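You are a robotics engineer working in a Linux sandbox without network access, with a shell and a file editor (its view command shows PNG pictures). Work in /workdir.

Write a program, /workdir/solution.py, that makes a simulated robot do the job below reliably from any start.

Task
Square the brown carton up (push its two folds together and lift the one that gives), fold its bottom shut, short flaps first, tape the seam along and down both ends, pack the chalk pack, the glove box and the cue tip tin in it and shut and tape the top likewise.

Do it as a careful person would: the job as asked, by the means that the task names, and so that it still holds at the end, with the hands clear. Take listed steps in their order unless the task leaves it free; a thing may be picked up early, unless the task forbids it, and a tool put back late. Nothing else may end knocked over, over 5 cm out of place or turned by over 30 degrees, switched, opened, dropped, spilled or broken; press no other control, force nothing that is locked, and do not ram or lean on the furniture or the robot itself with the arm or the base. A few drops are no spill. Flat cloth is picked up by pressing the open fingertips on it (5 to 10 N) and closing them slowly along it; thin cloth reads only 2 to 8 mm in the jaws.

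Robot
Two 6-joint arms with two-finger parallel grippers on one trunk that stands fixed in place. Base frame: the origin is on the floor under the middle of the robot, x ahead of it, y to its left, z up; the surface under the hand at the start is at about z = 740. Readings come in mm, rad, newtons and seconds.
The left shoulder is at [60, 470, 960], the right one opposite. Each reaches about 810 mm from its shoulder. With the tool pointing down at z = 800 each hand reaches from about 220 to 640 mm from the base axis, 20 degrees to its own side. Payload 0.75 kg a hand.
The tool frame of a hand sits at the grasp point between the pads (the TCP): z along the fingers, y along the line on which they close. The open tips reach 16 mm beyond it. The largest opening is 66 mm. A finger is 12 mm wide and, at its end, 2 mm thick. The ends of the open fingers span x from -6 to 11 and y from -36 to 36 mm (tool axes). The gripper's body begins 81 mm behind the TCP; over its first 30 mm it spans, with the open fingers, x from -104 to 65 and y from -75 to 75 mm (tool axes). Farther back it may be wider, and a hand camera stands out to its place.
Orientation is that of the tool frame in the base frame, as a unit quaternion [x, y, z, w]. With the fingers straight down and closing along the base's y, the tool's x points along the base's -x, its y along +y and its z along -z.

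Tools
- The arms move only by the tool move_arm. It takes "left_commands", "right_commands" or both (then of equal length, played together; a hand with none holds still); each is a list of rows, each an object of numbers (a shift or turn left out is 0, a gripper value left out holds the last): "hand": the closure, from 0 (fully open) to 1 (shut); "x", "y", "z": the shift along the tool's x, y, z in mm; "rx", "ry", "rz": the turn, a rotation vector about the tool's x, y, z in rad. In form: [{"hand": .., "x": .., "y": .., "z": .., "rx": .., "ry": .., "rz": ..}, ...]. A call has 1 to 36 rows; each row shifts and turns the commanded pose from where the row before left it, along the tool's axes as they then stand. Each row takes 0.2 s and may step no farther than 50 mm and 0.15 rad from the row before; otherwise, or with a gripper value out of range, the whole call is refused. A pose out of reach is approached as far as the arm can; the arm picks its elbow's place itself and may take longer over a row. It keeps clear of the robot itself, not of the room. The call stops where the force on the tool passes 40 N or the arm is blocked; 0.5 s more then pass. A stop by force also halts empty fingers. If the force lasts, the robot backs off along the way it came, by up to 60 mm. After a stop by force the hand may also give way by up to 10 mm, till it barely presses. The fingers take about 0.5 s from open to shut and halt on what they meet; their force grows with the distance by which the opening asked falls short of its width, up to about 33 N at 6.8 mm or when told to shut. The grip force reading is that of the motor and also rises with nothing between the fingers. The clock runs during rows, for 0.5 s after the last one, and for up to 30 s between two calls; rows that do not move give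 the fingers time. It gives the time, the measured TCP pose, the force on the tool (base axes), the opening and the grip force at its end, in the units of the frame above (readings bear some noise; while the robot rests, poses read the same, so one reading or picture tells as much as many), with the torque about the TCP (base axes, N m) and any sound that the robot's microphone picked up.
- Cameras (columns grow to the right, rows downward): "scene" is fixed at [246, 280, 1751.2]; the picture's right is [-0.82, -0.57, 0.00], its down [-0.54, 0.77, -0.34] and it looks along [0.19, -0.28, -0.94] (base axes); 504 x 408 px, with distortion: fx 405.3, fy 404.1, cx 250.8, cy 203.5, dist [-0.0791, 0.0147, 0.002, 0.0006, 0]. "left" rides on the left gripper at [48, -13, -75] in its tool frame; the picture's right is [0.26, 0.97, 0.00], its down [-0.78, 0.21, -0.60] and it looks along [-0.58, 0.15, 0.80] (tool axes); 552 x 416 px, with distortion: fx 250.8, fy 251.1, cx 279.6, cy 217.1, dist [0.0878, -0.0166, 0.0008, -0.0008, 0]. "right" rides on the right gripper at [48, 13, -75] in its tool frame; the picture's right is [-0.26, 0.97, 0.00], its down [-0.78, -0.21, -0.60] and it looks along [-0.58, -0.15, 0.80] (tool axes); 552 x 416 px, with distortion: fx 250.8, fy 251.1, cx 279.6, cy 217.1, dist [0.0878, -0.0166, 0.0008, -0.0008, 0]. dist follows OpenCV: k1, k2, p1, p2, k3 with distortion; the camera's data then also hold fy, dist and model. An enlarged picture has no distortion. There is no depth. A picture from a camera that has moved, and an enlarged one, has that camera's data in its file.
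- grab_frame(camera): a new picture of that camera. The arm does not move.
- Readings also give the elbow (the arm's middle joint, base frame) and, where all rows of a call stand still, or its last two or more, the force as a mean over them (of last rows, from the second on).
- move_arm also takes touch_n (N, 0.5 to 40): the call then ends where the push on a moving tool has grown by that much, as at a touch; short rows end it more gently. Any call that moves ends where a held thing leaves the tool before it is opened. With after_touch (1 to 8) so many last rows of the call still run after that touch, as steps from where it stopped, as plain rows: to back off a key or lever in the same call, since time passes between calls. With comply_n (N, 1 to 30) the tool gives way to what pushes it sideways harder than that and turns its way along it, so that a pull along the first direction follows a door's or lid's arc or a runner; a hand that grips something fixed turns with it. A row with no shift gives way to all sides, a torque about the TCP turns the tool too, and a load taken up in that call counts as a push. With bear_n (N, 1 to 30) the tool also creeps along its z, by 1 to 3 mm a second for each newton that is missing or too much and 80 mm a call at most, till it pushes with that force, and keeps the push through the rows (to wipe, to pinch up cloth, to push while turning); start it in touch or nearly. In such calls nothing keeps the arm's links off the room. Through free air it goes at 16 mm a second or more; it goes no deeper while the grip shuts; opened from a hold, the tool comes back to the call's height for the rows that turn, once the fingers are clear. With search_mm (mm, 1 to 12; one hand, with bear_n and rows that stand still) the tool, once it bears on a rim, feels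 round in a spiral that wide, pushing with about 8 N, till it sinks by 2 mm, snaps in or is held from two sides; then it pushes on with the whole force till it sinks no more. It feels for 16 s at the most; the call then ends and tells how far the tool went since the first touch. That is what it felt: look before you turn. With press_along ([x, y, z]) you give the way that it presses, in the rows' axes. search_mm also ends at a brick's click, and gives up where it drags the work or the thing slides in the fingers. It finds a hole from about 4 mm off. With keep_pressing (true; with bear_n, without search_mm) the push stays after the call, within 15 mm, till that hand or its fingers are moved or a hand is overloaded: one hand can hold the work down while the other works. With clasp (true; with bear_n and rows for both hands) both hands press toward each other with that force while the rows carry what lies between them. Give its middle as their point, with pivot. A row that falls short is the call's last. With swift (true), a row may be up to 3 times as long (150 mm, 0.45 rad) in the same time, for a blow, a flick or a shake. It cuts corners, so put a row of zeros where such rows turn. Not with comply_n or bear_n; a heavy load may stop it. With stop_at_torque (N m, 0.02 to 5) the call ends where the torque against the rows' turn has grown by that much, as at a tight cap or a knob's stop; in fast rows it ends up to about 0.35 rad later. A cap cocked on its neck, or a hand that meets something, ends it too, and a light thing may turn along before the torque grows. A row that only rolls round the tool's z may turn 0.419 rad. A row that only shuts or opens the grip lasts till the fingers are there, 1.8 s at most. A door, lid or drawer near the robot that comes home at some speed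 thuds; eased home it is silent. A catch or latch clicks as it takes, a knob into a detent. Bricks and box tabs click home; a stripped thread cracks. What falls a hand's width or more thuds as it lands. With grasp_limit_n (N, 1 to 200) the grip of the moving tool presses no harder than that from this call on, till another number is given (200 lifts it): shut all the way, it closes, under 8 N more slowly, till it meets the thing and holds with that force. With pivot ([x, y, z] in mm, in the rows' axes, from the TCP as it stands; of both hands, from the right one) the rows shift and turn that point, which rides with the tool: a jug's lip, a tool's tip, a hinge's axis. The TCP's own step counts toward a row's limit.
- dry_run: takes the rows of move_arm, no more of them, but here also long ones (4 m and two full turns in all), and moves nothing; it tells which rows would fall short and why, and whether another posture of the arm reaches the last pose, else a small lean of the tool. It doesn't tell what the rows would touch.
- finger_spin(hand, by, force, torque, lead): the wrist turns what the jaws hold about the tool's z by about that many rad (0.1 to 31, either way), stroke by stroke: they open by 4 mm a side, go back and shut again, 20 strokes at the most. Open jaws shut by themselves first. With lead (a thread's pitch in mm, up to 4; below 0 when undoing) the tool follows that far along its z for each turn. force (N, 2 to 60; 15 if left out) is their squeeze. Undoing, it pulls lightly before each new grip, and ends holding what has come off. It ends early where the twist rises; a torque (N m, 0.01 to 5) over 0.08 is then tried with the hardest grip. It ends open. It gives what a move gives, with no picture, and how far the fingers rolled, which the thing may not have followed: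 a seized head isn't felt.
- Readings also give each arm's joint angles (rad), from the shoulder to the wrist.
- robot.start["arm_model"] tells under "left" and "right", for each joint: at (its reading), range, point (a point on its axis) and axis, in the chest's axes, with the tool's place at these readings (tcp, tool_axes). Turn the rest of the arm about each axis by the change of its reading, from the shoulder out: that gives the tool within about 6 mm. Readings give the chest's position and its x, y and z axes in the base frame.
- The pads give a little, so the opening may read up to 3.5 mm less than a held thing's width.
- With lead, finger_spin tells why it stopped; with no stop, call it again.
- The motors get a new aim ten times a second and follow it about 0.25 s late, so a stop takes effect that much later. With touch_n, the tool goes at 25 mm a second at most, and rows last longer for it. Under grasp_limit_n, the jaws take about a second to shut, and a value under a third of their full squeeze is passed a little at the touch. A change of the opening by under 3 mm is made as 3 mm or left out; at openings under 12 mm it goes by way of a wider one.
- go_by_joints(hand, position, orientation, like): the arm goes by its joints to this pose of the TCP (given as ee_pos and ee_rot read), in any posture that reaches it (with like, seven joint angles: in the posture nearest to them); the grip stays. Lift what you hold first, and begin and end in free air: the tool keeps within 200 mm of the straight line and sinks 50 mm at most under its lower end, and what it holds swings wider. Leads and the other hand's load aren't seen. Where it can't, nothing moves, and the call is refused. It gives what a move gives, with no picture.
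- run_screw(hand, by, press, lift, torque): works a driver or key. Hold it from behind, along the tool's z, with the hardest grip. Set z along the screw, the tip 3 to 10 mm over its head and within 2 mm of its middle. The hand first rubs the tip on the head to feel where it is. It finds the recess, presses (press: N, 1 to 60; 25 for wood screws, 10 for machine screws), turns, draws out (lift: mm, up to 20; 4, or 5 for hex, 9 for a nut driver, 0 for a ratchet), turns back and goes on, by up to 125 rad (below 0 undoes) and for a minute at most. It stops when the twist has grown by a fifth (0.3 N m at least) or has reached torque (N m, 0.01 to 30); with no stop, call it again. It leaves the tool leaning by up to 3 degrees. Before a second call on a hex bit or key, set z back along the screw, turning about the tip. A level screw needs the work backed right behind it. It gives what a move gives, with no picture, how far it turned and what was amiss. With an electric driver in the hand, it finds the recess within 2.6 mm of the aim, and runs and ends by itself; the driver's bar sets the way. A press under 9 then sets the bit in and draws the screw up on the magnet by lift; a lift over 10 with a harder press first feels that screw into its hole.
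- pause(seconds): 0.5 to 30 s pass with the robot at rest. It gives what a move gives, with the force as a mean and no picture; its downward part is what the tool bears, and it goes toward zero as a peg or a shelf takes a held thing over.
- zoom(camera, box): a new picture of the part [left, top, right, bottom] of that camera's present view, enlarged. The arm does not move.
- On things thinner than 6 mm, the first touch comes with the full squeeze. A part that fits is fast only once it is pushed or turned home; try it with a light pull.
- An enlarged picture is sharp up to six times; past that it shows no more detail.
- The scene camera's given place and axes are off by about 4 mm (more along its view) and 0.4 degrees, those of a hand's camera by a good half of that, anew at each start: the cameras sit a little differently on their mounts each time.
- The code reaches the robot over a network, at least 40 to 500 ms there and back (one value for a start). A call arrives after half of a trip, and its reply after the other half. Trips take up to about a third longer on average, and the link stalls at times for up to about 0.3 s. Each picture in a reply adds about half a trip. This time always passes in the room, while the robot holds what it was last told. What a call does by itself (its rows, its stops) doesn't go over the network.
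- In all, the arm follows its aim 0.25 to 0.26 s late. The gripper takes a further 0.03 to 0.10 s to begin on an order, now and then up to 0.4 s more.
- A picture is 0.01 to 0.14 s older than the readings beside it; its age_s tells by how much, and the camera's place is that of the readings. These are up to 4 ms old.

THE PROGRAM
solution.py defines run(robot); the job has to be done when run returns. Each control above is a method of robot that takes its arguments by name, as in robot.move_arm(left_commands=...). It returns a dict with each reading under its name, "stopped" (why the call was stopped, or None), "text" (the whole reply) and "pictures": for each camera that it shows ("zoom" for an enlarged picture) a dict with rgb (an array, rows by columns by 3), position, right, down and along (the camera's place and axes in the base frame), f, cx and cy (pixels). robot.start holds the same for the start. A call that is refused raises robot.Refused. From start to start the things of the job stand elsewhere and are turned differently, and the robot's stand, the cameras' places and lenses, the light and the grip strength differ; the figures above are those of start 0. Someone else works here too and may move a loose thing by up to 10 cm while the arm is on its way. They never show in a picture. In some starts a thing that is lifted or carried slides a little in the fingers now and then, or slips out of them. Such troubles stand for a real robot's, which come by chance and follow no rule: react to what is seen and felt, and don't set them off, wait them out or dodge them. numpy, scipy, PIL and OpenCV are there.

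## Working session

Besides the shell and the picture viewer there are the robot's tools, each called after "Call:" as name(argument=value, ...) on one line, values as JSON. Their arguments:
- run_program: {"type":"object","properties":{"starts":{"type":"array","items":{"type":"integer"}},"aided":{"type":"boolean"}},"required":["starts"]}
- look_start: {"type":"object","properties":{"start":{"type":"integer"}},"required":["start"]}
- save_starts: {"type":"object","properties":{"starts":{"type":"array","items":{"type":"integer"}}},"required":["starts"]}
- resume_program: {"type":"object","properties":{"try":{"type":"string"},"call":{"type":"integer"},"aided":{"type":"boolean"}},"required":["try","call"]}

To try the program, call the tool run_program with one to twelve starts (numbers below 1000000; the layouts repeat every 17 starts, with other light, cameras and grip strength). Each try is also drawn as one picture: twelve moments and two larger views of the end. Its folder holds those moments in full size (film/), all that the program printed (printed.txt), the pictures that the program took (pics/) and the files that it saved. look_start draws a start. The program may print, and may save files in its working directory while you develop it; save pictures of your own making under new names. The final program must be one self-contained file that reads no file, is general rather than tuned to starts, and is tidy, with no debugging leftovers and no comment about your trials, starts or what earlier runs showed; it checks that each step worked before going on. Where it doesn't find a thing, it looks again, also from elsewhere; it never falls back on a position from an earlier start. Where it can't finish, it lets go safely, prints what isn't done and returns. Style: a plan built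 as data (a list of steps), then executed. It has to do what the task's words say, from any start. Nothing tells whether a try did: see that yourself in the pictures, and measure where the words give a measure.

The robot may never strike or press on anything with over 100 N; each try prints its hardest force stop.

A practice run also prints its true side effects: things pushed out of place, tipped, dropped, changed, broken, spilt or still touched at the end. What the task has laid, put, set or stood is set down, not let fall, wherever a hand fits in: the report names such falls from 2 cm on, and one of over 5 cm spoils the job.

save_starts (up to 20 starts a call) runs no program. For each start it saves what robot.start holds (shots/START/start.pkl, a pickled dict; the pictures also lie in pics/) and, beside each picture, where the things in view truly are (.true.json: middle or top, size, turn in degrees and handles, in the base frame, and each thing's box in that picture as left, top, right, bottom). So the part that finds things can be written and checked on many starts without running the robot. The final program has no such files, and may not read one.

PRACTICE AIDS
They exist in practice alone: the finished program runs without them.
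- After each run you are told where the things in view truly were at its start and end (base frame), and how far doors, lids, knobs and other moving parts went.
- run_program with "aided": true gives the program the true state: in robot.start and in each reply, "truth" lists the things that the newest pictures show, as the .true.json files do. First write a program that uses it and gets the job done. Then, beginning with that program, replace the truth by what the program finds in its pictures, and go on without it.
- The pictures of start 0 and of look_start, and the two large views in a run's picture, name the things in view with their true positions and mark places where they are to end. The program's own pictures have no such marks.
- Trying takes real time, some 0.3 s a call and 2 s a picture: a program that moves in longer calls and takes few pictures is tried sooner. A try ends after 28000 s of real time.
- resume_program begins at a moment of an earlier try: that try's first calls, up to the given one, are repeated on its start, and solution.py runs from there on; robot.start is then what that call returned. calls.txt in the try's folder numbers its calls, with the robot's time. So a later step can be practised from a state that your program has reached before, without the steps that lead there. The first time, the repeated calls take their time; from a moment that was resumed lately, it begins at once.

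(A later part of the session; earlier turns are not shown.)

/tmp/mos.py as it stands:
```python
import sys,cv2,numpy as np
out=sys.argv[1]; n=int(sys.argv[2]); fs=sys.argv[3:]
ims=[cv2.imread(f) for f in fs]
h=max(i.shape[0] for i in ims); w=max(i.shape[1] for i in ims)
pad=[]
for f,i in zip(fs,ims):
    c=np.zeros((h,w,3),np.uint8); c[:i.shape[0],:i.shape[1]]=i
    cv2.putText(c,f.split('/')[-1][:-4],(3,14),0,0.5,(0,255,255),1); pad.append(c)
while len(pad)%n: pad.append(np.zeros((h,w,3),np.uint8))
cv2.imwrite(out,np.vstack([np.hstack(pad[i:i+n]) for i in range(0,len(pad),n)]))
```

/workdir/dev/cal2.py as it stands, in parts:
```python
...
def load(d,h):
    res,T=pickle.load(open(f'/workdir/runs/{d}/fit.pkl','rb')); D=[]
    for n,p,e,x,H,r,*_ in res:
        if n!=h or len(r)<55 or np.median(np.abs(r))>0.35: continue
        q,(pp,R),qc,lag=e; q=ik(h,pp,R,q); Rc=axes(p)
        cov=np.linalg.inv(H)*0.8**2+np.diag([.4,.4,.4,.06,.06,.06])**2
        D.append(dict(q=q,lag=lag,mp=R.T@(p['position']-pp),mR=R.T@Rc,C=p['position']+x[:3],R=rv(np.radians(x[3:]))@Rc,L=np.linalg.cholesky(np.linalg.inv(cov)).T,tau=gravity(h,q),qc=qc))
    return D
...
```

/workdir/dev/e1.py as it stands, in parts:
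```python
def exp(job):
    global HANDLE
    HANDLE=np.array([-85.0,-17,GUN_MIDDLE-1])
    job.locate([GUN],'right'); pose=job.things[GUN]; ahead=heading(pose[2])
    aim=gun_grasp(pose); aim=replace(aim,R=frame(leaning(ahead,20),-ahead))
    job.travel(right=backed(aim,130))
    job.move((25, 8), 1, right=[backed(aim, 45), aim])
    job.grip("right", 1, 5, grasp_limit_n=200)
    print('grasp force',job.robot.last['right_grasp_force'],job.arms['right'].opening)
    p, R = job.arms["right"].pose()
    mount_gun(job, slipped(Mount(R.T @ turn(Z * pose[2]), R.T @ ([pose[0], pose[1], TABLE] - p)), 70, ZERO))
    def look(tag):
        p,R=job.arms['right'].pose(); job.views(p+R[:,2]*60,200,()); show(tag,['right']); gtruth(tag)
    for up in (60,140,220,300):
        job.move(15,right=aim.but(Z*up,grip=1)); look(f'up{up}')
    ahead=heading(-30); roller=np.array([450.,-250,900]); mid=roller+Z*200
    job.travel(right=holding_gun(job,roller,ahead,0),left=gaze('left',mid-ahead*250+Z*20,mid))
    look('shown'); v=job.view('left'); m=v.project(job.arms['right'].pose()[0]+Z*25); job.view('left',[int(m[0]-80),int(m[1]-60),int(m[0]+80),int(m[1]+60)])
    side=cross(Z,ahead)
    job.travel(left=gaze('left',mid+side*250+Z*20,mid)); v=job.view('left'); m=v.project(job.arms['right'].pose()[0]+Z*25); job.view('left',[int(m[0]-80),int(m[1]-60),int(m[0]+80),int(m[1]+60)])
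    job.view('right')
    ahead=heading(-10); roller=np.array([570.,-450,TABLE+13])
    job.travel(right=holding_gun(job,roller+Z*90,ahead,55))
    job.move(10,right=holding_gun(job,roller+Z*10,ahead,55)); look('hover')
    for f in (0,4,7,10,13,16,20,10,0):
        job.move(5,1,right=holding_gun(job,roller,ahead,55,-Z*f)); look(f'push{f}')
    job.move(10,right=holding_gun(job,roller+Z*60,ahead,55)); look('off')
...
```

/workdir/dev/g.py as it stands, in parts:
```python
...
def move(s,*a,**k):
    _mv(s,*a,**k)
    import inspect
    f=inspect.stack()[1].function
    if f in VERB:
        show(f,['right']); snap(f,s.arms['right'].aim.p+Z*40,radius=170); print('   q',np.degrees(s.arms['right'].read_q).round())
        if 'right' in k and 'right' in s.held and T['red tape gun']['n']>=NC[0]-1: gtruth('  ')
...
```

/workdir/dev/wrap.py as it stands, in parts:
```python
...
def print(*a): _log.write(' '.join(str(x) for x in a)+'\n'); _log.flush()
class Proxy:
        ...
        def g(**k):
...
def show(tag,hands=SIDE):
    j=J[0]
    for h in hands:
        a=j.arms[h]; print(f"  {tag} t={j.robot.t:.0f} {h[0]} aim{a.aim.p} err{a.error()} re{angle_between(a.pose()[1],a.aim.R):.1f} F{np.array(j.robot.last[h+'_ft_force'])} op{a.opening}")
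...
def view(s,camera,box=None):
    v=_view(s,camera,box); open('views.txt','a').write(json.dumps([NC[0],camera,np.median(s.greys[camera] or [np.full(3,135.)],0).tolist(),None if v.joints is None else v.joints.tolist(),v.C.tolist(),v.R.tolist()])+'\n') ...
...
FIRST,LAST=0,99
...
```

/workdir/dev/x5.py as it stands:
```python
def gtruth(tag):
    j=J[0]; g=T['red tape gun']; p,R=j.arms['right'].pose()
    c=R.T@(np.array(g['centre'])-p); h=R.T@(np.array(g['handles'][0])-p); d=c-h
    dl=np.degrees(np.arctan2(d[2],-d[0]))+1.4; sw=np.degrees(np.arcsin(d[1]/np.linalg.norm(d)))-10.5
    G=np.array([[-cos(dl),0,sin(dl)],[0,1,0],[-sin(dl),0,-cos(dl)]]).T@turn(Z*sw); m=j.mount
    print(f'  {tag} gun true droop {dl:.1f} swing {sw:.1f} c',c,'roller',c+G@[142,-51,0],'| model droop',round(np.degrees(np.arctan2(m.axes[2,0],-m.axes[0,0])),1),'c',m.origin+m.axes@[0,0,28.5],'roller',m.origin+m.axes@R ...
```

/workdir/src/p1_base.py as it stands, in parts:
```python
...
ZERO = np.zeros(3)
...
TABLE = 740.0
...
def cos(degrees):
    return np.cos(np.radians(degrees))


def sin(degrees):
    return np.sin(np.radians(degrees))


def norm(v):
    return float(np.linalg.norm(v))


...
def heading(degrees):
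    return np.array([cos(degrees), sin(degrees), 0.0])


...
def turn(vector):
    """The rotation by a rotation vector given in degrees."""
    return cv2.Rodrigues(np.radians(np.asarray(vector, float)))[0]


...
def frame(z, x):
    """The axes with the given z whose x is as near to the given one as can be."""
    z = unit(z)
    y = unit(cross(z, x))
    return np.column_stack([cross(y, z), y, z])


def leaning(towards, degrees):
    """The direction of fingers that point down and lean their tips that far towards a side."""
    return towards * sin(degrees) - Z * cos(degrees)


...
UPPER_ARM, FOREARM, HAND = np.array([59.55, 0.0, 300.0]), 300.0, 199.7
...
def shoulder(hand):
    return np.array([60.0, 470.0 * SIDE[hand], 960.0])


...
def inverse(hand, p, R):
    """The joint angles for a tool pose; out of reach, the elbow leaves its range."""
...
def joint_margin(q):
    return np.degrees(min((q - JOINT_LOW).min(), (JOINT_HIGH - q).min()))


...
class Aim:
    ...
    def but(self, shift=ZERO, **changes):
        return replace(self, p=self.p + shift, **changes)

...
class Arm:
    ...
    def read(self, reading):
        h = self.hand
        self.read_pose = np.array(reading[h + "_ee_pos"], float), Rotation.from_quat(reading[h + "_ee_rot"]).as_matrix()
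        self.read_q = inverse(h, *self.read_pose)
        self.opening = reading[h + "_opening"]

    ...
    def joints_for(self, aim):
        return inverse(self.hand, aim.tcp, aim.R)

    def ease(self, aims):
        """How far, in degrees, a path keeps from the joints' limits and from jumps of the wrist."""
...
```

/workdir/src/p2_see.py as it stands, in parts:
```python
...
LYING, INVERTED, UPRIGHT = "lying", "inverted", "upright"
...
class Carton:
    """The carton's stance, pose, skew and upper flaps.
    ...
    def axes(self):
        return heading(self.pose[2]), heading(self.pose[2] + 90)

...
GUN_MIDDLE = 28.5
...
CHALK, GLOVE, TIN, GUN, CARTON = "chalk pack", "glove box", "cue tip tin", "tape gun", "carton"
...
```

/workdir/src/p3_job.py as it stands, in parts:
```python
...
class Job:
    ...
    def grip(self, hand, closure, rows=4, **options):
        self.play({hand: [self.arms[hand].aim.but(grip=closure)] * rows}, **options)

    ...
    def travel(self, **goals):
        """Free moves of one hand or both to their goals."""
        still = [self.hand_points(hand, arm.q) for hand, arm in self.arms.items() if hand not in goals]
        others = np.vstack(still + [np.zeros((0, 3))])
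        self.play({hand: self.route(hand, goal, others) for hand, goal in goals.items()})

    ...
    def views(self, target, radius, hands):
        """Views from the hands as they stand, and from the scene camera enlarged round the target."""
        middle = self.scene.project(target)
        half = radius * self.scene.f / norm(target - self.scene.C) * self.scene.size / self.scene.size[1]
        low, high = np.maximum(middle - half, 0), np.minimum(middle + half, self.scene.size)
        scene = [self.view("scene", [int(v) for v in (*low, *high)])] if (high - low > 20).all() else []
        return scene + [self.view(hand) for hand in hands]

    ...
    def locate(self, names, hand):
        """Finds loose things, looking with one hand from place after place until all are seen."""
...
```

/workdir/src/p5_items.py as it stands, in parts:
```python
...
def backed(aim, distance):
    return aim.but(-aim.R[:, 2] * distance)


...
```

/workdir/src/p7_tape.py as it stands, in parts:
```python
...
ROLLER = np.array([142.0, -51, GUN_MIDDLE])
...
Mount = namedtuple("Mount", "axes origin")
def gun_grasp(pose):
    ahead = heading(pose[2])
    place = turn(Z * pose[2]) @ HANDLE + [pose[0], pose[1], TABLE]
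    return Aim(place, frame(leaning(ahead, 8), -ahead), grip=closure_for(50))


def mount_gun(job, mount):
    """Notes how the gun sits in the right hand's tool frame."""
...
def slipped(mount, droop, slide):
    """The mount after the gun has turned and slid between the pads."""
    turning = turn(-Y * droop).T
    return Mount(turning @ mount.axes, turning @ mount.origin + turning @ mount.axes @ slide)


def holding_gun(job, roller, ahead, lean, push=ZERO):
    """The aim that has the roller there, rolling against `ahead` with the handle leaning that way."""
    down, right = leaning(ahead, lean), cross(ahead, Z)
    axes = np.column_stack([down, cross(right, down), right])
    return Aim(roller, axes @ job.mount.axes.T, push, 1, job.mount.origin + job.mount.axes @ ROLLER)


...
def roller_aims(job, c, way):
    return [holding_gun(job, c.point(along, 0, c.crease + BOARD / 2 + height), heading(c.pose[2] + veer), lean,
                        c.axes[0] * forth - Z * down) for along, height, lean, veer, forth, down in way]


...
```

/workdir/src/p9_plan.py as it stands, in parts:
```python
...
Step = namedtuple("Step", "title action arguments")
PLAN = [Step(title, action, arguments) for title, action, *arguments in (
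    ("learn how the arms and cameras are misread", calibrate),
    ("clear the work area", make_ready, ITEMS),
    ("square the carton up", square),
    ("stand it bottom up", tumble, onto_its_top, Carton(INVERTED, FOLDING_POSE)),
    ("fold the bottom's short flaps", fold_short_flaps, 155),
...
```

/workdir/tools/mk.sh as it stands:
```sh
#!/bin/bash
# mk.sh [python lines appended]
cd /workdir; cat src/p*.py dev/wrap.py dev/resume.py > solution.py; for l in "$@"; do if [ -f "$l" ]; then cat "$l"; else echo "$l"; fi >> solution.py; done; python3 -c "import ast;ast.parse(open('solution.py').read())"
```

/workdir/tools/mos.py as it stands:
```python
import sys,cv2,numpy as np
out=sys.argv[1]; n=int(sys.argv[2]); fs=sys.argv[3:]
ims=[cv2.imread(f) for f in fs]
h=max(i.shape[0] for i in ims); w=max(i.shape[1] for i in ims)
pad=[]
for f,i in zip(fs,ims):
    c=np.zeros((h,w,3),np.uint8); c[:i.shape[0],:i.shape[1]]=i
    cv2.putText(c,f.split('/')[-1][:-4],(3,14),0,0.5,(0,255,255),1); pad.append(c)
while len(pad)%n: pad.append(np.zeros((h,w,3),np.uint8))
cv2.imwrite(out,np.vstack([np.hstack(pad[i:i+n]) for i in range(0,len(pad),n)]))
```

Call:
resume_program(try="059_start14", call=454, aided=true)

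```text
start 14: the program ran to its end; ended at 725 s after 24 calls; force stops 0; side effects: tape gun is still touched; picture: runs/063_start14/film.png
truly, at the start (base frame, mm): brown carton middle [351.0, -79.0, 742.0], turned -67.0 degrees; chalk pack middle [354.0, 232.0, 753.0], turned -168.0 degrees; brown carton inside top [310.0, -96.0, 818.0], turned -67.0 degrees; glove box middle [481.0, 130.0, 756.0], turned 114.0 degrees; cue tip tin middle [527.0, -5.0, 752.0], turned 6.0 degrees; brown carton front bottom flap middle [269.0, -113.0, 742.0], turned to 0.0 degrees (shut 90.0, open 0.0); brown carton left bottom flap middle [260.0, -79.0, 748.0], turned to 0.0 degrees (shut 90.0, open 0.0); brown carton left wall middle [338.0, -47.0, 748.0], turned to 2.0 degrees (shut 90.0, open 0.0); brown carton back wall middle [409.0, -218.0, 751.0], turned to 178.0 degrees (shut 90.0, open 0.0); brown carton back bottom flap middle [327.0, -252.0, 751.0], turned to 0.0 degrees (shut 90.0, open 0.0); brown carton left top flap middle [416.0, -14.0, 748.0], turned to 0.0 degrees (shut 90.0, open 0.0); brown carton front top flap middle [434.0, -45.0, 742.0], turned to 0.0 degrees (shut 90.0, open 0.0); brown carton right bottom flap middle [344.0, -283.0, 744.0], turned to -0.0 degrees (shut 90.0, open 0.0); brown carton right wall middle [423.0, -250.0, 744.0], turned to 2.0 degrees (shut 90.0, open 0.0); brown carton back top flap middle [491.0, -184.0, 751.0], turned to 0.0 degrees (shut 90.0, open 0.0); brown carton right top flap middle [501.0, -218.0, 744.0], turned to -0.0 degrees (shut 90.0, open 0.0)
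truly, at the end (base frame, mm): brown carton middle [357.0, 12.0, 792.0], turned 21.0 degrees; red tape gun middle [493.0, -450.0, 960.0], turned -11.0 degrees; brown carton back top flap middle [407.0, -102.0, 868.0], turned to 49.3 degrees (shut 90.0, open 0.0); brown carton front top flap middle [368.0, -16.0, 866.0], turned to 52.8 degrees (shut 90.0, open 0.0); brown carton left top flap middle [318.0, -83.0, 840.0], turned to 89.2 degrees (shut 90.0, open 0.0); brown carton back wall middle [418.0, -129.0, 792.0], turned to 92.6 degrees (shut 90.0, open 0.0); leaflet middle [736.0, -53.0, 873.0], turned -91.0 degrees; brown carton back bottom flap middle [404.0, -93.0, 742.0], turned to 90.0 degrees (shut 90.0, open 0.0); brown carton left wall middle [283.0, -98.0, 792.0], turned to 87.4 degrees (shut 90.0, open 0.0)
truly, parts that move: brown carton front bottom flap turns from 90 (shut) to 0 (open) degrees: 0 at the start, 0 to 0 on the way, 0 at the end; brown carton left bottom flap turns from 90 (shut) to 0 (open) degrees: 0 at the start, 0 to 0 on the way, 0 at the end; brown carton left wall turns from 90 (shut) to 0 (open) degrees: 2 at the start, 2 to 87.4 on the way, 87.4 at the end; brown carton back wall turns from 90 (shut) to 0 (open) degrees: 178 at the start, 92.6 to 178 on the way, 92.6 at the end; brown carton back bottom flap turns from 90 (shut) to 0 (open) degrees: 0 at the start, 0 to 90 on the way, 90 at the end; brown carton left top flap turns from 90 (shut) to 0 (open) degrees: 0 at the start, 0 to 89.2 on the way, 89.2 at the end; brown carton front top flap turns from 90 (shut) to 0 (open) degrees: 0 at the start, 0 to 52.8 on the way, 52.8 at the end; brown carton right bottom flap turns from 90 (shut) to 0 (open) degrees: -0 at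 the start, -0 to -0 on the way, -0 at the end
```

```bash
cd /workdir && cut -c1-210 runs/063*/log.txt; ls runs/063*/pics | grep png | tr '\n' ' '
```

```text
== 16 exp t=695 #455
  tape gun #458 [ 548.3 -497.4  -10. ] n169 s0.80 d1.5 err [ 1.3  1.6 -0. ] 
grasp force 23.7 22.0
  up60 t=706 r aim[ 461.6 -499.4  827.5] err[-1.1  3.3 -2.3] re1.5 F[-1.1  0.9 -6.7] op22.0
  up60 gun true droop 35.0 swing -0.2 c [-72.9  16.   45.8] roller [-189.1  -35.6  127.1] | model droop 89.8 c [-1.  13.5 83.7] roller [ -2.8 -36.6 226. ] op 22.0
  up140 t=708 r aim[ 461.6 -499.4  907.5] err[-1.2  1.3 -5. ] re1.8 F[ 0.6  0.6 -8.1] op22.0
  up140 gun true droop 57.7 swing -0.3 c [-54.2  16.1  72.2] roller [-130.   -35.7  192. ] | model droop 89.8 c [-1.  13.5 83.7] roller [ -2.8 -36.6 226. ] op 22.0
  up220 t=710 r aim[ 461.6 -499.4  987.5] err[-0.  -0.  -5.5] re1.9 F[ 1.   0.4 -8.4] op21.6
  up220 gun true droop 90.0 swing 0.2 c [-13.   15.9  92.5] roller [-13.  -34.5 234.7] | model droop 89.8 c [-1.  13.5 83.7] roller [ -2.8 -36.6 226. ] op 21.6
  up300 t=712 r aim[ 461.6 -499.4 1067.5] err[ 0.1 -1.7 -5.4] re2.0 F[ 0.9  1.3 -7.5] op21.6
  up300 gun true droop 90.1 swing -0.6 c [-12.9  15.4  92.6] roller [-12.7 -37.  234.1] | model droop 89.8 c [-1.  13.5 83.7] roller [ -2.8 -36.6 226. ] op 21.6
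  shown t=716 r aim[ 450. -250.  900.] err[-0.8  1.4  0.4] re0.9 F[-10.5  -4.5 -11.9] op21.6
  shown gun true droop 90.0 swing -0.3 c [-12.   21.5  90. ] roller [-11.9 -30.1 231.8] | model droop 89.8 c [-1.  13.5 83.7] roller [ -2.8 -36.6 226. ] op 21.6
exp <move <play 
EXC <run_path>.Setback: a move was stopped: the right arm cannot reach [ 410. -421.  994.]
516_right.png 517_scene.png 519_zoom.png 520_right.png 525_zoom.png 527_zoom.png 529_zoom.png 531_zoom.png 533_zoom.png 534_left.png 535_zoom.png 537_left.png 538_zoom.png 539_right.png 
```

```bash
cd /workdir && python3 tools/mos.py /tmp/a.png 3 runs/063*/pics/{534_left,535_zoom,537_left,538_zoom,539_right,533_zoom}.png
```

```text
(no output)
```

View /tmp/a.png

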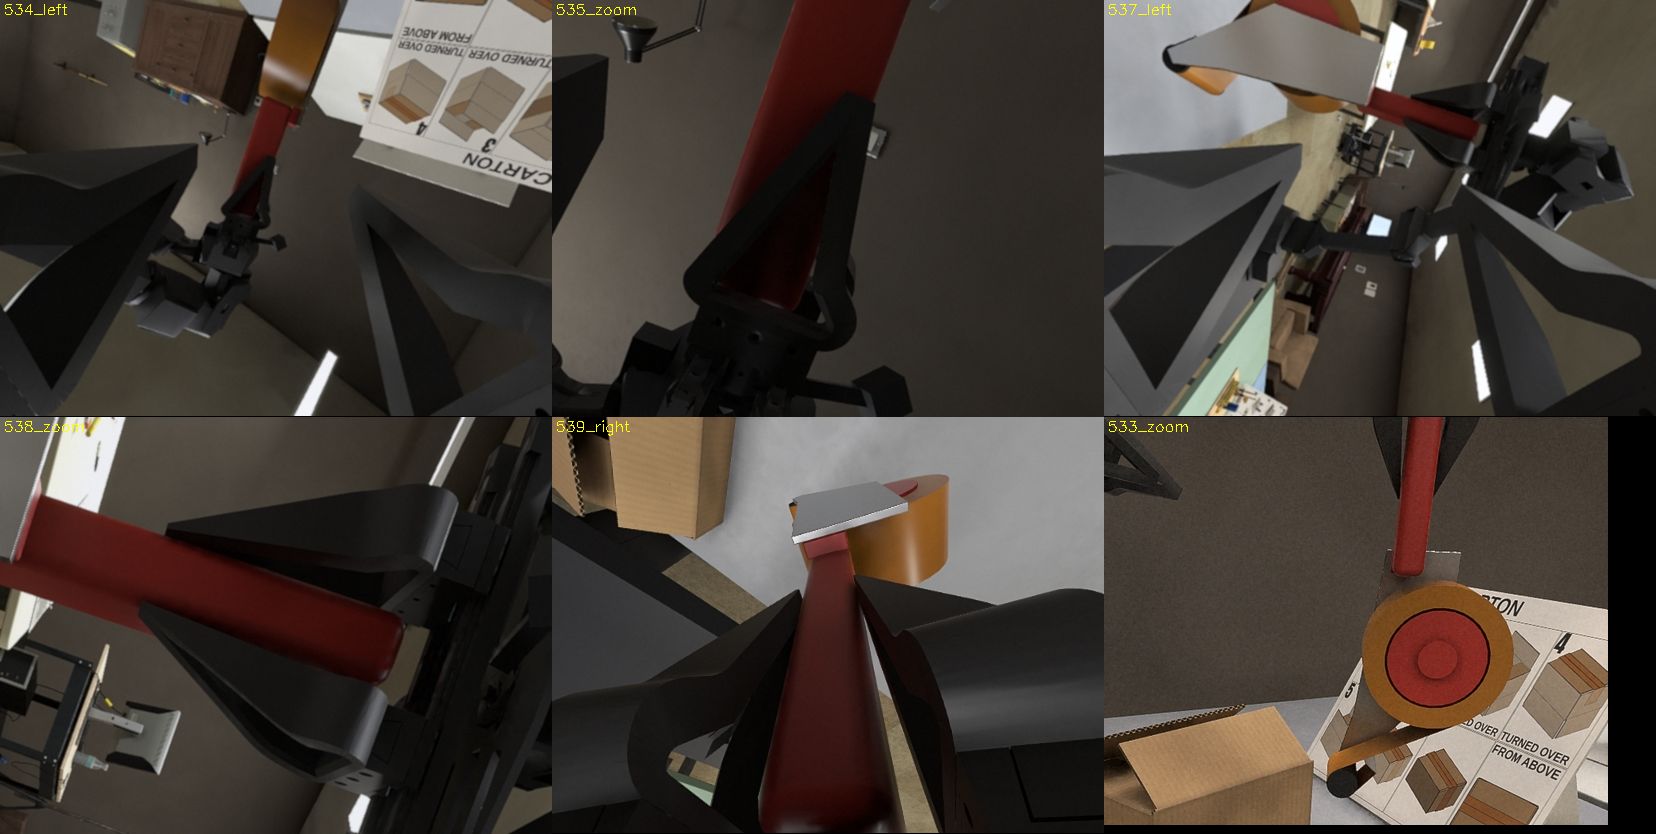

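```bash
cd /workdir && cat > dev/t40.py <<'EOF'
exec(''.join(open(f).read() for f in sorted(__import__('glob').glob('/workdir/src/p*.py'))))
np.set_printoptions(precision=0,suppress=True,linewidth=200)
import itertools
class Jb: pass
def mk(droop,xp=-85):
    global HANDLE
    HANDLE=np.array([xp,-17,27.5]); pose=np.array([548,-497,-10.]); aim=gun_grasp(pose); p,R=aim.p,aim.R
    j=Jb(); j.mount=slipped(Mount(R.T @ turn(Z * pose[2]), R.T @ ([pose[0], pose[1], TABLE] - p)), droop-8, ZERO); return j
if __name__=='__main__':
  j=mk(90)
  for h in (40,60,80):
    for r in ((470,-330),(520,-330),(430,-330)):
      a=holding_gun(j,np.array([*r,753.]),heading(h),55); print(h,r,np.degrees(inverse('right',a.tcp,a.R)))
  W=((142,70,34),(142,30,30),(139,-15,24),(135,-33,18),(126,-44,15),(126,-20,18),(126,-4,23),(99,12,26),(55,12,24),(0,12,30),(-70,12,38),(-104,12,42),(-128,4,46),(-134,-8,50),(-131,-44,50),(-131,-44,29),(-155,-20,34),(-155,60,34))
  for D in (70,80,90):
    J={d:mk(d) for d in (D-5,D+5)}
    for st in (INVERTED,UPRIGHT):
      R=[]
      for pose in itertools.product((320,340,360,380),(-140,-120,-100,-80),(-20,-10,0,10,20)):
        lo,hi,q5,r,m=999,0,999,999,999
        for d in J:
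            c=Carton(st,np.array(pose,float))
            for w,aim in zip(W,roller_aims(J[d],c,[w+(0,0,0) for w in W])):
                q=np.degrees(inverse('right',aim.tcp,aim.R)); wr=aim.tcp-HAND*aim.R[:,2]-shoulder('right')
                lo=min(lo,q[2]); r=min(r,norm(wr[:2])); q5=min(q5,q[4]); hi=max(hi,q[4]); m=min(m,joint_margin(np.radians(q)))
        R.append((min((lo-24)/1.5,m)+0.03*(pose[0]+pose[1]),pose,round(m),'q3',round(lo),'q5',round(q5),round(hi),'r',round(r)))
      for x in sorted(R,reverse=True)[:4]: print(D,st,round(x[0],1),*x[1:])
EOF
python3 dev/t40.py
```

```text
40 (470, -330) [-25. -13. 156.  85.  48. -43.]
40 (520, -330) [-19.  -4. 147.  89.  45. -42.]
40 (430, -330) [-31. -20. 162.  79.  52. -42.]
60 (470, -330) [-31.   6. 134.  65.  65. -44.]
60 (520, -330) [-26.  12. 124.  66.  63. -39.]
60 (430, -330) [-35.   1. 141.  63.  67. -47.]
80 (470, -330) [-28.  22. 108.  52.  80. -42.]
80 (520, -330) [-25.  28.  96.  53.  81. -36.]
80 (430, -330) [-31.  17. 116.  51.  80. -46.]
70 inverted 10.1 (340, -140, -10) 4 q3 67 q5 62 102 r 294
70 inverted 9.7 (340, -120, -10) 3 q3 63 q5 63 103 r 313
70 inverted 8.8 (340, -100, -10) 2 q3 57 q5 64 104 r 332
70 inverted 8.3 (320, -80, -10) 1 q3 52 q5 64 107 r 346
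70 upright 12.7 (320, -140, 0) 7 q3 83 q5 48 88 r 249
70 upright 12.6 (340, -80, 0) 5 q3 66 q5 50 84 r 307
70 upright 12.5 (340, -100, 0) 5 q3 71 q5 50 84 r 287
70 upright 12.3 (320, -120, 0) 6 q3 80 q5 48 87 r 269
80 inverted 7.7 (320, -140, -10) 2 q3 60 q5 73 116 r 320
80 inverted 7.5 (320, -120, -10) 2 q3 53 q5 75 117 r 339
80 inverted 7.5 (340, -140, -10) 1 q3 56 q5 74 114 r 325
80 inverted 7.3 (340, -120, 20) 1 q3 39 q5 67 97 r 184
80 upright 11.7 (380, -80, -10) 3 q3 46 q5 66 101 r 393
80 upright 11.5 (380, -100, -10) 3 q3 53 q5 64 100 r 373
80 upright 11.3 (320, -80, 0) 4 q3 61 q5 62 98 r 342
80 upright 11.1 (380, -120, -10) 3 q3 59 q5 62 99 r 353
90 inverted 5.8 (340, -120, 20) -1 q3 25 q5 76 107 r 217
90 inverted 5.3 (360, -140, 20) -1 q3 27 q5 74 105 r 192
90 inverted 4.7 (340, -140, 10) -1 q3 40 q5 80 112 r 261
90 inverted 4.7 (340, -120, 10) -2 q3 28 q5 81 112 r 281
90 upright 10.9 (380, -140, -10) 4 q3 53 q5 73 109 r 367
90 upright 10.7 (380, -120, -10) 3 q3 45 q5 75 110 r 387
90 upright 10.5 (320, -100, 0) 4 q3 56 q5 72 108 r 357
90 upright 10.4 (320, -80, 0) 3 q3 48 q5 74 109 r 376
```

```bash
cd /workdir && cat > dev/t41.py <<'EOF'
exec(open('/workdir/dev/t40.py').read().split("if __name__")[0])
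W=((142,70,34),(139,-15,24),(126,-44,15),(126,-4,23),(99,12,26),(0,12,30),(-104,12,42),(-134,-8,50),(-131,-44,50),(-131,-44,29),(-155,60,34))
for D,pose in ((80,(340,-120,10)),(90,(340,-120,20))):
  c=Carton(INVERTED,np.array(pose,float))
  for w,aim in zip(W,roller_aims(mk(D),c,[w+(0,0,0) for w in W])): print(D,w,np.degrees(inverse('right',aim.tcp,aim.R)),aim.tcp-HAND*aim.R[:,2])
EOF
python3 dev/t41.py; sed -i 's/ahead=heading(-10); roller=np.array(\[570.,-450,TABLE+13\])/ahead=heading(70); roller=np.array([520.,-330,TABLE+13])/; /^    look(.shown.)/,/^    job.view(.right.)/d; /ahead=heading(-30); roller/,+1d; s/for up in (60,140,220,300)/for up in (220,300)/' dev/e1.py; cat dev/e1.py | tail -12;  tools/mk.sh dev/x5.py dev/e1.py
```

```text
80 (142, 70, 34) [ 54.   7.  61. -15.  79. 130.] [ 280. -165. 1359.]
80 (139, -15, 24) [ 48.  15.  62.  -6.  78. 126.] [ 344. -154. 1305.]
80 (126, -44, 15) [ 44.  25.  49.   0.  88. 123.] [ 394. -145. 1293.]
80 (126, -4, 23) [ 49.  14.  60.  -6.  82. 126.] [ 338. -155. 1318.]
80 (99, 12, 26) [ 53.   7.  69. -10.  79. 131.] [ 291. -163. 1326.]
80 (0, 12, 30) [ 70. -10.  90. -20.  75. 148.] [ 166. -185. 1315.]
80 (-104, 12, 42) [ 106.  -18.  107.  -43.   84. -176.] [ -11. -216. 1268.]
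80 (-134, -8, 50) [ 121.  -14.  115.  -50.   89. -158.] [ -84. -229. 1209.]
80 (-131, -44, 50) [ 120.  -12.  120.  -51.   84. -153.] [ -81. -228. 1173.]
80 (-131, -44, 29) [ 94. -18. 108. -28.  77. 174.] [  44. -206. 1262.]
80 (-155, 60, 34) [106. -16.  89. -35.  97. 176.] [ -12. -216. 1349.]
90 (142, 70, 34) [ 57.  11.  56. -20.  85. 123.] [ 275. -142. 1362.]
90 (139, -15, 24) [ 52.  20.  53. -12.  86. 120.] [ 336. -120. 1307.]
90 (126, -44, 15) [ 48.  33.  33.  -7. 100. 116.] [ 385. -103. 1296.]
90 (126, -4, 23) [ 52.  20.  51. -12.  89. 120.] [ 331. -122. 1321.]
90 (99, 12, 26) [ 56.  10.  63. -15.  85. 124.] [ 286. -139. 1329.]
90 (0, 12, 30) [ 70.  -9.  89. -23.  80. 140.] [ 167. -182. 1317.]
90 (-104, 12, 42) [105. -23. 111. -42.  89. 175.] [  -3. -244. 1271.]
90 (-134, -8, 50) [ 123.  -22.  121.  -48.   94. -164.] [ -73. -269. 1211.]
90 (-131, -44, 50) [ 123.  -20.  127.  -48.   89. -159.] [ -70. -268. 1175.]
90 (-131, -44, 29) [ 92. -21. 111. -28.  82. 164.] [  50. -224. 1264.]
90 (-155, 60, 34) [106. -21.  93. -35. 102. 167.] [  -4. -244. 1352.]
    mount_gun(job, slipped(Mount(R.T @ turn(Z * pose[2]), R.T @ ([pose[0], pose[1], TABLE] - p)), 70, ZERO))
    def look(tag):
        p,R=job.arms['right'].pose(); job.views(p+R[:,2]*60,200,()); show(tag,['right']); gtruth(tag)
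    for up in (220,300):
        job.move(15,right=aim.but(Z*up,grip=1)); look(f'up{up}')
    ahead=heading(70); roller=np.array([520.,-330,TABLE+13])
    job.travel(right=holding_gun(job,roller+Z*90,ahead,55))
    job.move(10,right=holding_gun(job,roller+Z*10,ahead,55)); look('hover')
    for f in (0,4,7,10,13,16,20,10,0):
        job.move(5,1,right=holding_gun(job,roller,ahead,55,-Z*f)); look(f'push{f}')
    job.move(10,right=holding_gun(job,roller+Z*60,ahead,55)); look('off')
PLAN[16]=Step('exp',exp,()); LAST=16
```

Call:
resume_program(try="059_start14", call=454, aided=true)

```text
start 14: the program ran to its end; ended at 730 s after 34 calls; force stops 0; side effects: tape gun is still touched; picture: runs/064_start14/film.png
truly, at the start (base frame, mm): brown carton middle [351.0, -79.0, 742.0], turned -67.0 degrees; chalk pack middle [354.0, 232.0, 753.0], turned -168.0 degrees; brown carton inside top [310.0, -96.0, 818.0], turned -67.0 degrees; glove box middle [481.0, 130.0, 756.0], turned 114.0 degrees; cue tip tin middle [527.0, -5.0, 752.0], turned 6.0 degrees; brown carton front bottom flap middle [269.0, -113.0, 742.0], turned to 0.0 degrees (shut 90.0, open 0.0); brown carton left bottom flap middle [260.0, -79.0, 748.0], turned to 0.0 degrees (shut 90.0, open 0.0); brown carton left wall middle [338.0, -47.0, 748.0], turned to 2.0 degrees (shut 90.0, open 0.0); brown carton back wall middle [409.0, -218.0, 751.0], turned to 178.0 degrees (shut 90.0, open 0.0); brown carton back bottom flap middle [327.0, -252.0, 751.0], turned to 0.0 degrees (shut 90.0, open 0.0); brown carton left top flap middle [416.0, -14.0, 748.0], turned to 0.0 degrees (shut 90.0, open 0.0); brown carton front top flap middle [434.0, -45.0, 742.0], turned to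 0.0 degrees (shut 90.0, open 0.0); brown carton right bottom flap middle [344.0, -283.0, 744.0], turned to -0.0 degrees (shut 90.0, open 0.0); brown carton right wall middle [423.0, -250.0, 744.0], turned to 2.0 degrees (shut 90.0, open 0.0); brown carton back top flap middle [491.0, -184.0, 751.0], turned to 0.0 degrees (shut 90.0, open 0.0); brown carton right top flap middle [501.0, -218.0, 744.0], turned to -0.0 degrees (shut 90.0, open 0.0)
truly, at the end (base frame, mm): brown carton middle [357.0, 12.0, 792.0], turned 21.0 degrees; red tape gun middle [503.0, -409.0, 932.0], turned 70.0 degrees; brown carton front top flap middle [368.0, -16.0, 866.0], turned to 52.8 degrees (shut 90.0, open 0.0); brown carton left top flap middle [318.0, -83.0, 840.0], turned to 89.2 degrees (shut 90.0, open 0.0); brown carton back top flap middle [407.0, -102.0, 868.0], turned to 49.3 degrees (shut 90.0, open 0.0); brown carton right top flap middle [457.0, -33.0, 840.0], turned to 88.8 degrees (shut 90.0, open 0.0); brown carton back wall middle [418.0, -129.0, 792.0], turned to 92.6 degrees (shut 90.0, open 0.0); brown carton right wall middle [492.0, -18.0, 792.0], turned to 87.4 degrees (shut 90.0, open 0.0); brown carton left wall middle [283.0, -98.0, 792.0], turned to 87.4 degrees (shut 90.0, open 0.0)
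truly, parts that move: brown carton front bottom flap turns from 90 (shut) to 0 (open) degrees: 0 at the start, 0 to 0 on the way, 0 at the end; brown carton left bottom flap turns from 90 (shut) to 0 (open) degrees: 0 at the start, 0 to 0 on the way, 0 at the end; brown carton left wall turns from 90 (shut) to 0 (open) degrees: 2 at the start, 2 to 87.4 on the way, 87.4 at the end; brown carton back wall turns from 90 (shut) to 0 (open) degrees: 178 at the start, 92.6 to 178 on the way, 92.6 at the end; brown carton back bottom flap turns from 90 (shut) to 0 (open) degrees: 0 at the start, 0 to 90 on the way, 90 at the end; brown carton left top flap turns from 90 (shut) to 0 (open) degrees: 0 at the start, 0 to 89.2 on the way, 89.2 at the end; brown carton front top flap turns from 90 (shut) to 0 (open) degrees: 0 at the start, 0 to 52.8 on the way, 52.8 at the end; brown carton right bottom flap turns from 90 (shut) to 0 (open) degrees: -0 at the start, -0 to -0 on the way, -0 at the end
```

```bash
cd /workdir && cut -c1-125 runs/$(ls runs | tail -1)/log.txt
```

```text
== 16 exp t=695 #455
  tape gun #458 [ 548.3 -497.6  -10.1] n171 s0.80 d1.5 err [ 1.3  1.4 -0.1] 
grasp force 23.7 22.0
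  up220 t=708 r aim[ 461.7 -499.4  987.5] err[-1.5 -1.  -5.2] re1.3 F[-0.4  0.9 -7.3] op21.6
  up220 gun true droop 91.4 swing 0.1 c [-12.3  15.8  92.4] roller [ -8.9 -34.9 234.5] | model droop 89.8 c [-1.4 12.9 85. ] 
  up300 t=710 r aim[ 461.7 -499.4 1067.5] err[ 0.3 -2.7 -7.1] re1.5 F[ 0.7  1.6 -8. ] op21.6
  up300 gun true droop 91.4 swing -0.1 c [-11.4  15.4  93.2] roller [ -7.8 -35.9 235.1] | model droop 89.8 c [-1.4 12.9 85. ]
  hover t=716 r aim[ 520. -330.  763.] err[-0.5  2.1  1. ] re1.3 F[ 1.3 -0.7 -0.9] op22.0
  hover gun true droop 92.0 swing -0.5 c [-11.3  16.4  92.5] roller [ -6.4 -35.9 233.9] | model droop 89.8 c [-1.4 12.9 85. ]
  push0 t=717 r aim[ 520. -330.  753.] err[0.8 2.5 2.9] re1.4 F[ 0.  -0.8 -0.5] op22.0
  push0 gun true droop 91.9 swing -1.3 c [-11.4  15.9  92.8] roller [ -6.6 -38.3 233.6] | model droop 89.8 c [-1.4 12.9 85. ]
  push4 t=718 r aim[ 520. -330.  753.] err[1.2 2.1 2. ] re1.3 F[ 0.  -1.3  2.3] op22.0
  push4 gun true droop 92.1 swing -0.6 c [-11.2  16.5  92.4] roller [ -6.1 -36.  233.7] | model droop 89.8 c [-1.4 12.9 85. ]
  push7 t=720 r aim[ 520. -330.  753.] err[-0.4  0.6 -1.4] re0.9 F[-0.9 -0.5  2.6] op22.0
  push7 gun true droop 92.0 swing -0.2 c [-11.   17.5  92.5] roller [ -6.  -34.  234.3] | model droop 89.8 c [-1.4 12.9 85. ]
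  push10 t=721 r aim[ 520. -330.  753.] err[-1.8 -1.6 -4.7] re0.6 F[ 0.6 -1.1  4.1] op22.0
  push10 gun true droop 91.9 swing 1.4 c [-10.8  19.8  91.2] roller [ -5.9 -27.7 234.3] | model droop 89.8 c [-1.4 12.9 85. ]
  push13 t=722 r aim[ 520. -330.  753.] err[ -4.5  -4.1 -10.2] re0.8 F[-1.7 -0.3  3.6] op22.3
  push13 gun true droop 91.4 swing 3.5 c [-11.3  22.1  90.1] roller [ -7.7 -20.1 234.9] | model droop 89.8 c [-1.4 12.9 85. ]
  push16 t=723 r aim[ 520. -330.  753.] err[ -7.7  -5.3 -15.1] re1.4 F[-0.2 -0.5  3.8] op22.3
  push16 gun true droop 91.4 swing 4.8 c [-11.8  24.6  89.3] roller [ -8.4 -14.5 235. ] | model droop 89.8 c [-1.4 12.9 85. ]
  push20 t=724 r aim[ 520. -330.  753.] err[ -8.7  -8.3 -19.4] re1.8 F[-0.2 -0.6  5.9] op22.7
  push20 gun true droop 90.7 swing 6.6 c [-12.5  27.   88.4] roller [-10.7  -7.3 235.3] | model droop 89.8 c [-1.4 12.9 85. ]
  push10 t=726 r aim[ 520. -330.  753.] err[-10.5  -5.2 -16.6] re1.7 F[-2.   1.6 -1.1] op22.7
  push10 gun true droop 89.9 swing 5.1 c [-13.6  25.1  89.4] roller [-14.  -12.9 235.4] | model droop 89.8 c [-1.4 12.9 85. ]
  push0 t=728 r aim[ 520. -330.  753.] err[-3.1  4.4 -3.3] re1.9 F[ 0.  -0.8 -3.5] op22.0
  push0 gun true droop 90.7 swing 1.1 c [-12.7  18.9  91. ] roller [-11.  -29.3 234. ] | model droop 89.8 c [-1.4 12.9 85. ] 
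  off t=729 r aim[ 520. -330.  813.] err[-1.8  3.  -0.6] re1.9 F[ 0.4  0.  -8.6] op22.0
  off gun true droop 90.9 swing -0.7 c [-12.6  15.9  91.9] roller [-10.5 -36.8 233.2] | model droop 89.8 c [-1.4 12.9 85. ] r
== end t=729 #488
```

```bash
cd /workdir && python3 - <<'EOF'
import json,glob
seen={}
for f in sorted(glob.glob('shots/*/pics/*scene*.true.json')):
    s=int(f.split('/')[1]); d=json.load(open(f)); d=d if isinstance(d,list) else d.get('things',d)
    for t in d:
        if 'gun' in t['name'] and s%17 not in seen: seen[s%17]=(t['centre'][:2],t['yaw'])
print(sorted(seen.items()))
EOF
cat > dev/e1.py <<'EOF'
def exp(job):
    global HANDLE
    HANDLE=np.array([-84.0,-17,GUN_MIDDLE-1])
    job.locate([GUN],'right'); pose=job.things[GUN]; ahead=heading(pose[2])
    aim=gun_grasp(pose)
    for d in (0,-2,-4,-6,-8,-10):
        a=heading(pose[2]+d); aim=replace(aim,R=frame(leaning(a,15),a)); q=job.arms['right'].joints_for(aim); print(d,np.degrees(q))
        if job.arms['right'].ease([backed(aim,130),aim,aim.but(Z*300)])>2: break
    job.travel(right=backed(aim,130))
    job.move((25, 8), 1, right=[backed(aim, 45), aim])
    job.grip("right", 1, 5, grasp_limit_n=200)
    print('grasp force',job.robot.last['right_grasp_force'],job.arms['right'].opening)
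    p, R = job.arms["right"].pose()
    mount_gun(job, slipped(Mount(R.T @ turn(Z * pose[2]), R.T @ ([pose[0], pose[1], TABLE] - p)), -70, ZERO))
    def look(tag):
        p,R=job.arms['right'].pose(); job.views(p+R[:,2]*60,200,()); show(tag,['right']); gtruth(tag)
    for up in (220,300):
        job.move(15,right=aim.but(Z*up,grip=1))
    look('up'); job.view('right')
    ahead=heading(70); roller=np.array([520.,-330,TABLE+13])
    job.travel(right=holding_gun(job,roller+Z*90,ahead,55))
    job.move(10,right=holding_gun(job,roller+Z*10,ahead,55)); look('hover'); job.view('right')
    for f in (0,5,10,14,18,22,26,30,35,0):
        job.move(5,4,right=holding_gun(job,roller,ahead,55,-Z*f)); look(f'push{f}')
    job.move(10,right=holding_gun(job,roller+Z*60,ahead,55)); look('off')
PLAN[16]=Step('exp',exp,()); LAST=16
EOF
cat > dev/x5.py <<'EOF'
def gtruth(tag):
    j=J[0]; g=T['red tape gun']; p,R=j.arms['right'].pose(); m=j.mount; F=np.diag([-1,-1,1.]) if m.axes[1,1]<0 else np.eye(3)
    c=F@R.T@(np.array(g['centre'])-p); h=F@R.T@(np.array(g['handles'][0])-p); d=c-h
    dl=np.degrees(np.arctan2(d[2],-d[0]))+1.4; sw=np.degrees(np.arcsin(d[1]/np.linalg.norm(d)))-10.5
    G=np.array([[-cos(dl),0,sin(dl)],[0,1,0],[-sin(dl),0,-cos(dl)]]).T@turn(Z*sw); A=F@m.axes
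    print(f'  {tag} gun true droop {dl:.1f} swing {sw:.1f} c',c,'roller',c+G@[142,-51,0],'| model droop',round(np.degrees(np.arctan2(A[2,0],-A[0,0])),1),'c',F@(m.origin+m.axes@[0,0,28.5]),'roller',F@(m.origin+m.axes@ROLLER),'op',j.arms['right'].opening)
EOF
tools/mk.sh dev/x5.py dev/e1.py
```

```text
[(1, ([423.0, -438.0], -12.0)), (3, ([434.0, -463.0], 5.0)), (4, ([483.0, -450.0], 1.0)), (10, ([450.0, -455.0], 19.0)), (11, ([449.0, -411.0], -9.0)), (15, ([484.0, -463.0], 5.0))]
```

Call:
resume_program(try="059_start14", call=454, aided=true)

```text
start 14: the program ran to its end; ended at 752 s after 38 calls; force stops 0; side effects: tape gun is still touched; picture: runs/065_start14/film.png
truly, at the start (base frame, mm): brown carton middle [351.0, -79.0, 742.0], turned -67.0 degrees; chalk pack middle [354.0, 232.0, 753.0], turned -168.0 degrees; brown carton inside top [310.0, -96.0, 818.0], turned -67.0 degrees; glove box middle [481.0, 130.0, 756.0], turned 114.0 degrees; cue tip tin middle [527.0, -5.0, 752.0], turned 6.0 degrees; brown carton front bottom flap middle [269.0, -113.0, 742.0], turned to 0.0 degrees (shut 90.0, open 0.0); brown carton left bottom flap middle [260.0, -79.0, 748.0], turned to 0.0 degrees (shut 90.0, open 0.0); brown carton left wall middle [338.0, -47.0, 748.0], turned to 2.0 degrees (shut 90.0, open 0.0); brown carton back wall middle [409.0, -218.0, 751.0], turned to 178.0 degrees (shut 90.0, open 0.0); brown carton back bottom flap middle [327.0, -252.0, 751.0], turned to 0.0 degrees (shut 90.0, open 0.0); brown carton left top flap middle [416.0, -14.0, 748.0], turned to 0.0 degrees (shut 90.0, open 0.0); brown carton front top flap middle [434.0, -45.0, 742.0], turned to 0.0 degrees (shut 90.0, open 0.0);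 brown carton right bottom flap middle [344.0, -283.0, 744.0], turned to -0.0 degrees (shut 90.0, open 0.0); brown carton right wall middle [423.0, -250.0, 744.0], turned to 2.0 degrees (shut 90.0, open 0.0); brown carton back top flap middle [491.0, -184.0, 751.0], turned to 0.0 degrees (shut 90.0, open 0.0); brown carton right top flap middle [501.0, -218.0, 744.0], turned to -0.0 degrees (shut 90.0, open 0.0)
truly, at the end (base frame, mm): brown carton middle [357.0, 12.0, 792.0], turned 21.0 degrees; red tape gun middle [475.0, -404.0, 934.0], turned 98.0 degrees; brown carton front top flap middle [368.0, -16.0, 866.0], turned to 52.8 degrees (shut 90.0, open 0.0); brown carton back wall middle [418.0, -129.0, 792.0], turned to 92.6 degrees (shut 90.0, open 0.0); brown carton back top flap middle [407.0, -102.0, 868.0], turned to 49.3 degrees (shut 90.0, open 0.0); brown carton left top flap middle [318.0, -83.0, 840.0], turned to 89.2 degrees (shut 90.0, open 0.0); brown carton right top flap middle [457.0, -33.0, 840.0], turned to 88.8 degrees (shut 90.0, open 0.0); brown carton right wall middle [492.0, -18.0, 792.0], turned to 87.4 degrees (shut 90.0, open 0.0); brown carton left wall middle [283.0, -98.0, 792.0], turned to 87.4 degrees (shut 90.0, open 0.0)
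truly, parts that move: brown carton front bottom flap turns from 90 (shut) to 0 (open) degrees: 0 at the start, 0 to 0 on the way, 0 at the end; brown carton left bottom flap turns from 90 (shut) to 0 (open) degrees: 0 at the start, 0 to 0 on the way, 0 at the end; brown carton left wall turns from 90 (shut) to 0 (open) degrees: 2 at the start, 2 to 87.4 on the way, 87.4 at the end; brown carton back wall turns from 90 (shut) to 0 (open) degrees: 178 at the start, 92.6 to 178 on the way, 92.6 at the end; brown carton back bottom flap turns from 90 (shut) to 0 (open) degrees: 0 at the start, 0 to 90 on the way, 90 at the end; brown carton left top flap turns from 90 (shut) to 0 (open) degrees: 0 at the start, 0 to 89.2 on the way, 89.2 at the end; brown carton front top flap turns from 90 (shut) to 0 (open) degrees: 0 at the start, 0 to 52.8 on the way, 52.8 at the end; brown carton right bottom flap turns from 90 (shut) to 0 (open) degrees: -0 at the start, -0 to -0 on the way, -0 at the end
```

```bash
cd /workdir && sed -E 's/aim\[[^]]*\]//; s/\| model.*//; s/ +/ /g' runs/$(ls runs | tail -1)/log.txt | cut -c1-125; ls runs/$(ls runs | tail -1)/pics/*right.png
```

```text
== 16 exp t=695 #455
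 tape gun #458 [ 548.3 -497.4 -10. ] n169 s0.80 d1.5 err [ 1.3 1.6 -0. ] 
0 [ -3.3 25. 120.1 -5. 20. -168.8]
grasp force 23.7 22.0
 up t=714 r err[ 0.2 -2.4 -7.3] re1.6 F[ 0.9 0.4 -8.1] op21.6
 up gun true droop 85.0 swing -0.7 c [-24.6 15.4 84.7] roller [-37. -37.2 225.6] 
 hover t=728 r err[1. 2.9 0.6] re1.3 F[ 0.7 -0.3 -2.4] op22.0
 hover gun true droop 108.5 swing -2.2 c [ 6.4 14.7 86.3] roller [ 50.9 -41.8 219. ] 
 push0 t=731 r err[2. 3.1 0.6] re1.3 F[ 0.2 -1.3 -0.5] op22.0
 push0 gun true droop 108.3 swing -1.6 c [ 5.9 14.7 86. ] roller [ 50. -40.3 219.5] 
 push5 t=732 r err[-1.7 2.5 -3.8] re1.0 F[ 2.3 -1.7 0.3] op22.0
 push5 gun true droop 108.6 swing -1.4 c [ 6.5 15.2 85.7] roller [ 51.3 -39.3 219.1] 
 push10 t=734 r err[-3.3 -0.8 -8.2] re1.0 F[ 1. -0.9 3.3] op22.0
 push10 gun true droop 108.3 swing -0.2 c [ 6.2 17.7 85.3] roller [ 50.7 -33.9 219.9] 
 push14 t=736 r err[ -7.8 -3.7 -14.5] re1.9 F[1.1 0.4 2.9] op22.0
 push14 gun true droop 108.5 swing 2.3 c [ 6.5 20.3 84.2] roller [ 52.2 -25. 220.7] 
 push18 t=738 r err[ -9.9 -8.9 -21.3] re2.4 F[ 0.3 -1.3 3.2] op22.3
 push18 gun true droop 108.8 swing 4.1 c [ 6.3 22.7 83.5] roller [ 53.2 -17.9 221. ] 
 push22 t=740 r err[-12.8 -12.1 -27.3] re3.4 F[ 1.4 -1.3 3.8] op22.7
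 push22 gun true droop 109.3 swing 6.1 c [ 6.4 25.3 82.2] roller [ 54.8 -10.4 220.6] 
 push26 t=742 r err[-13.1 -12.2 -27.7] re3.4 F[ 0.9 -1.6 7.3] op23.0
 push26 gun true droop 109.3 swing 6.1 c [ 7.1 25.5 82. ] roller [ 55.6 -10.3 220.3] 
 push30 t=744 r err[-14.6 -12.3 -28.5] re3.9 F[ 1.8 -1.3 9.6] op23.0
 push30 gun true droop 109.5 swing 6.4 c [ 7. 26.1 81.9] roller [ 56. -8.6 220.3] 
 push35 t=746 r err[-16.7 -15.1 -32.3] re4.3 F[ 0.8 -1. 12.3] op24.5
 push35 gun true droop 109.6 swing 7.7 c [ 6.8 28. 81. ] roller [ 56.4 -3.6 220. ] 
 push0 t=750 r err[-4. 5.4 -5.7] re1.7 F[-1.8 1.1 -4.7] op21.6
 push0 gun true droop 109.8 swing -1.2 c [ 8.2 15.3 85.4] roller [ 55.8 -38.6 218.1] 
 off t=752 r err[-0.8 3. -0.7] re1.4 F[ 0.6 0.4 -9.7] op22.0
 off gun true droop 109.5 swing -2.0 c [ 8. 14.4 86.2] roller [ 54.7 -41.5 218.3] 
== end t=752 #492
runs/065_start14/pics/516_right.png
runs/065_start14/pics/520_right.png
runs/065_start14/pics/527_right.png
runs/065_start14/pics/532_right.png
```

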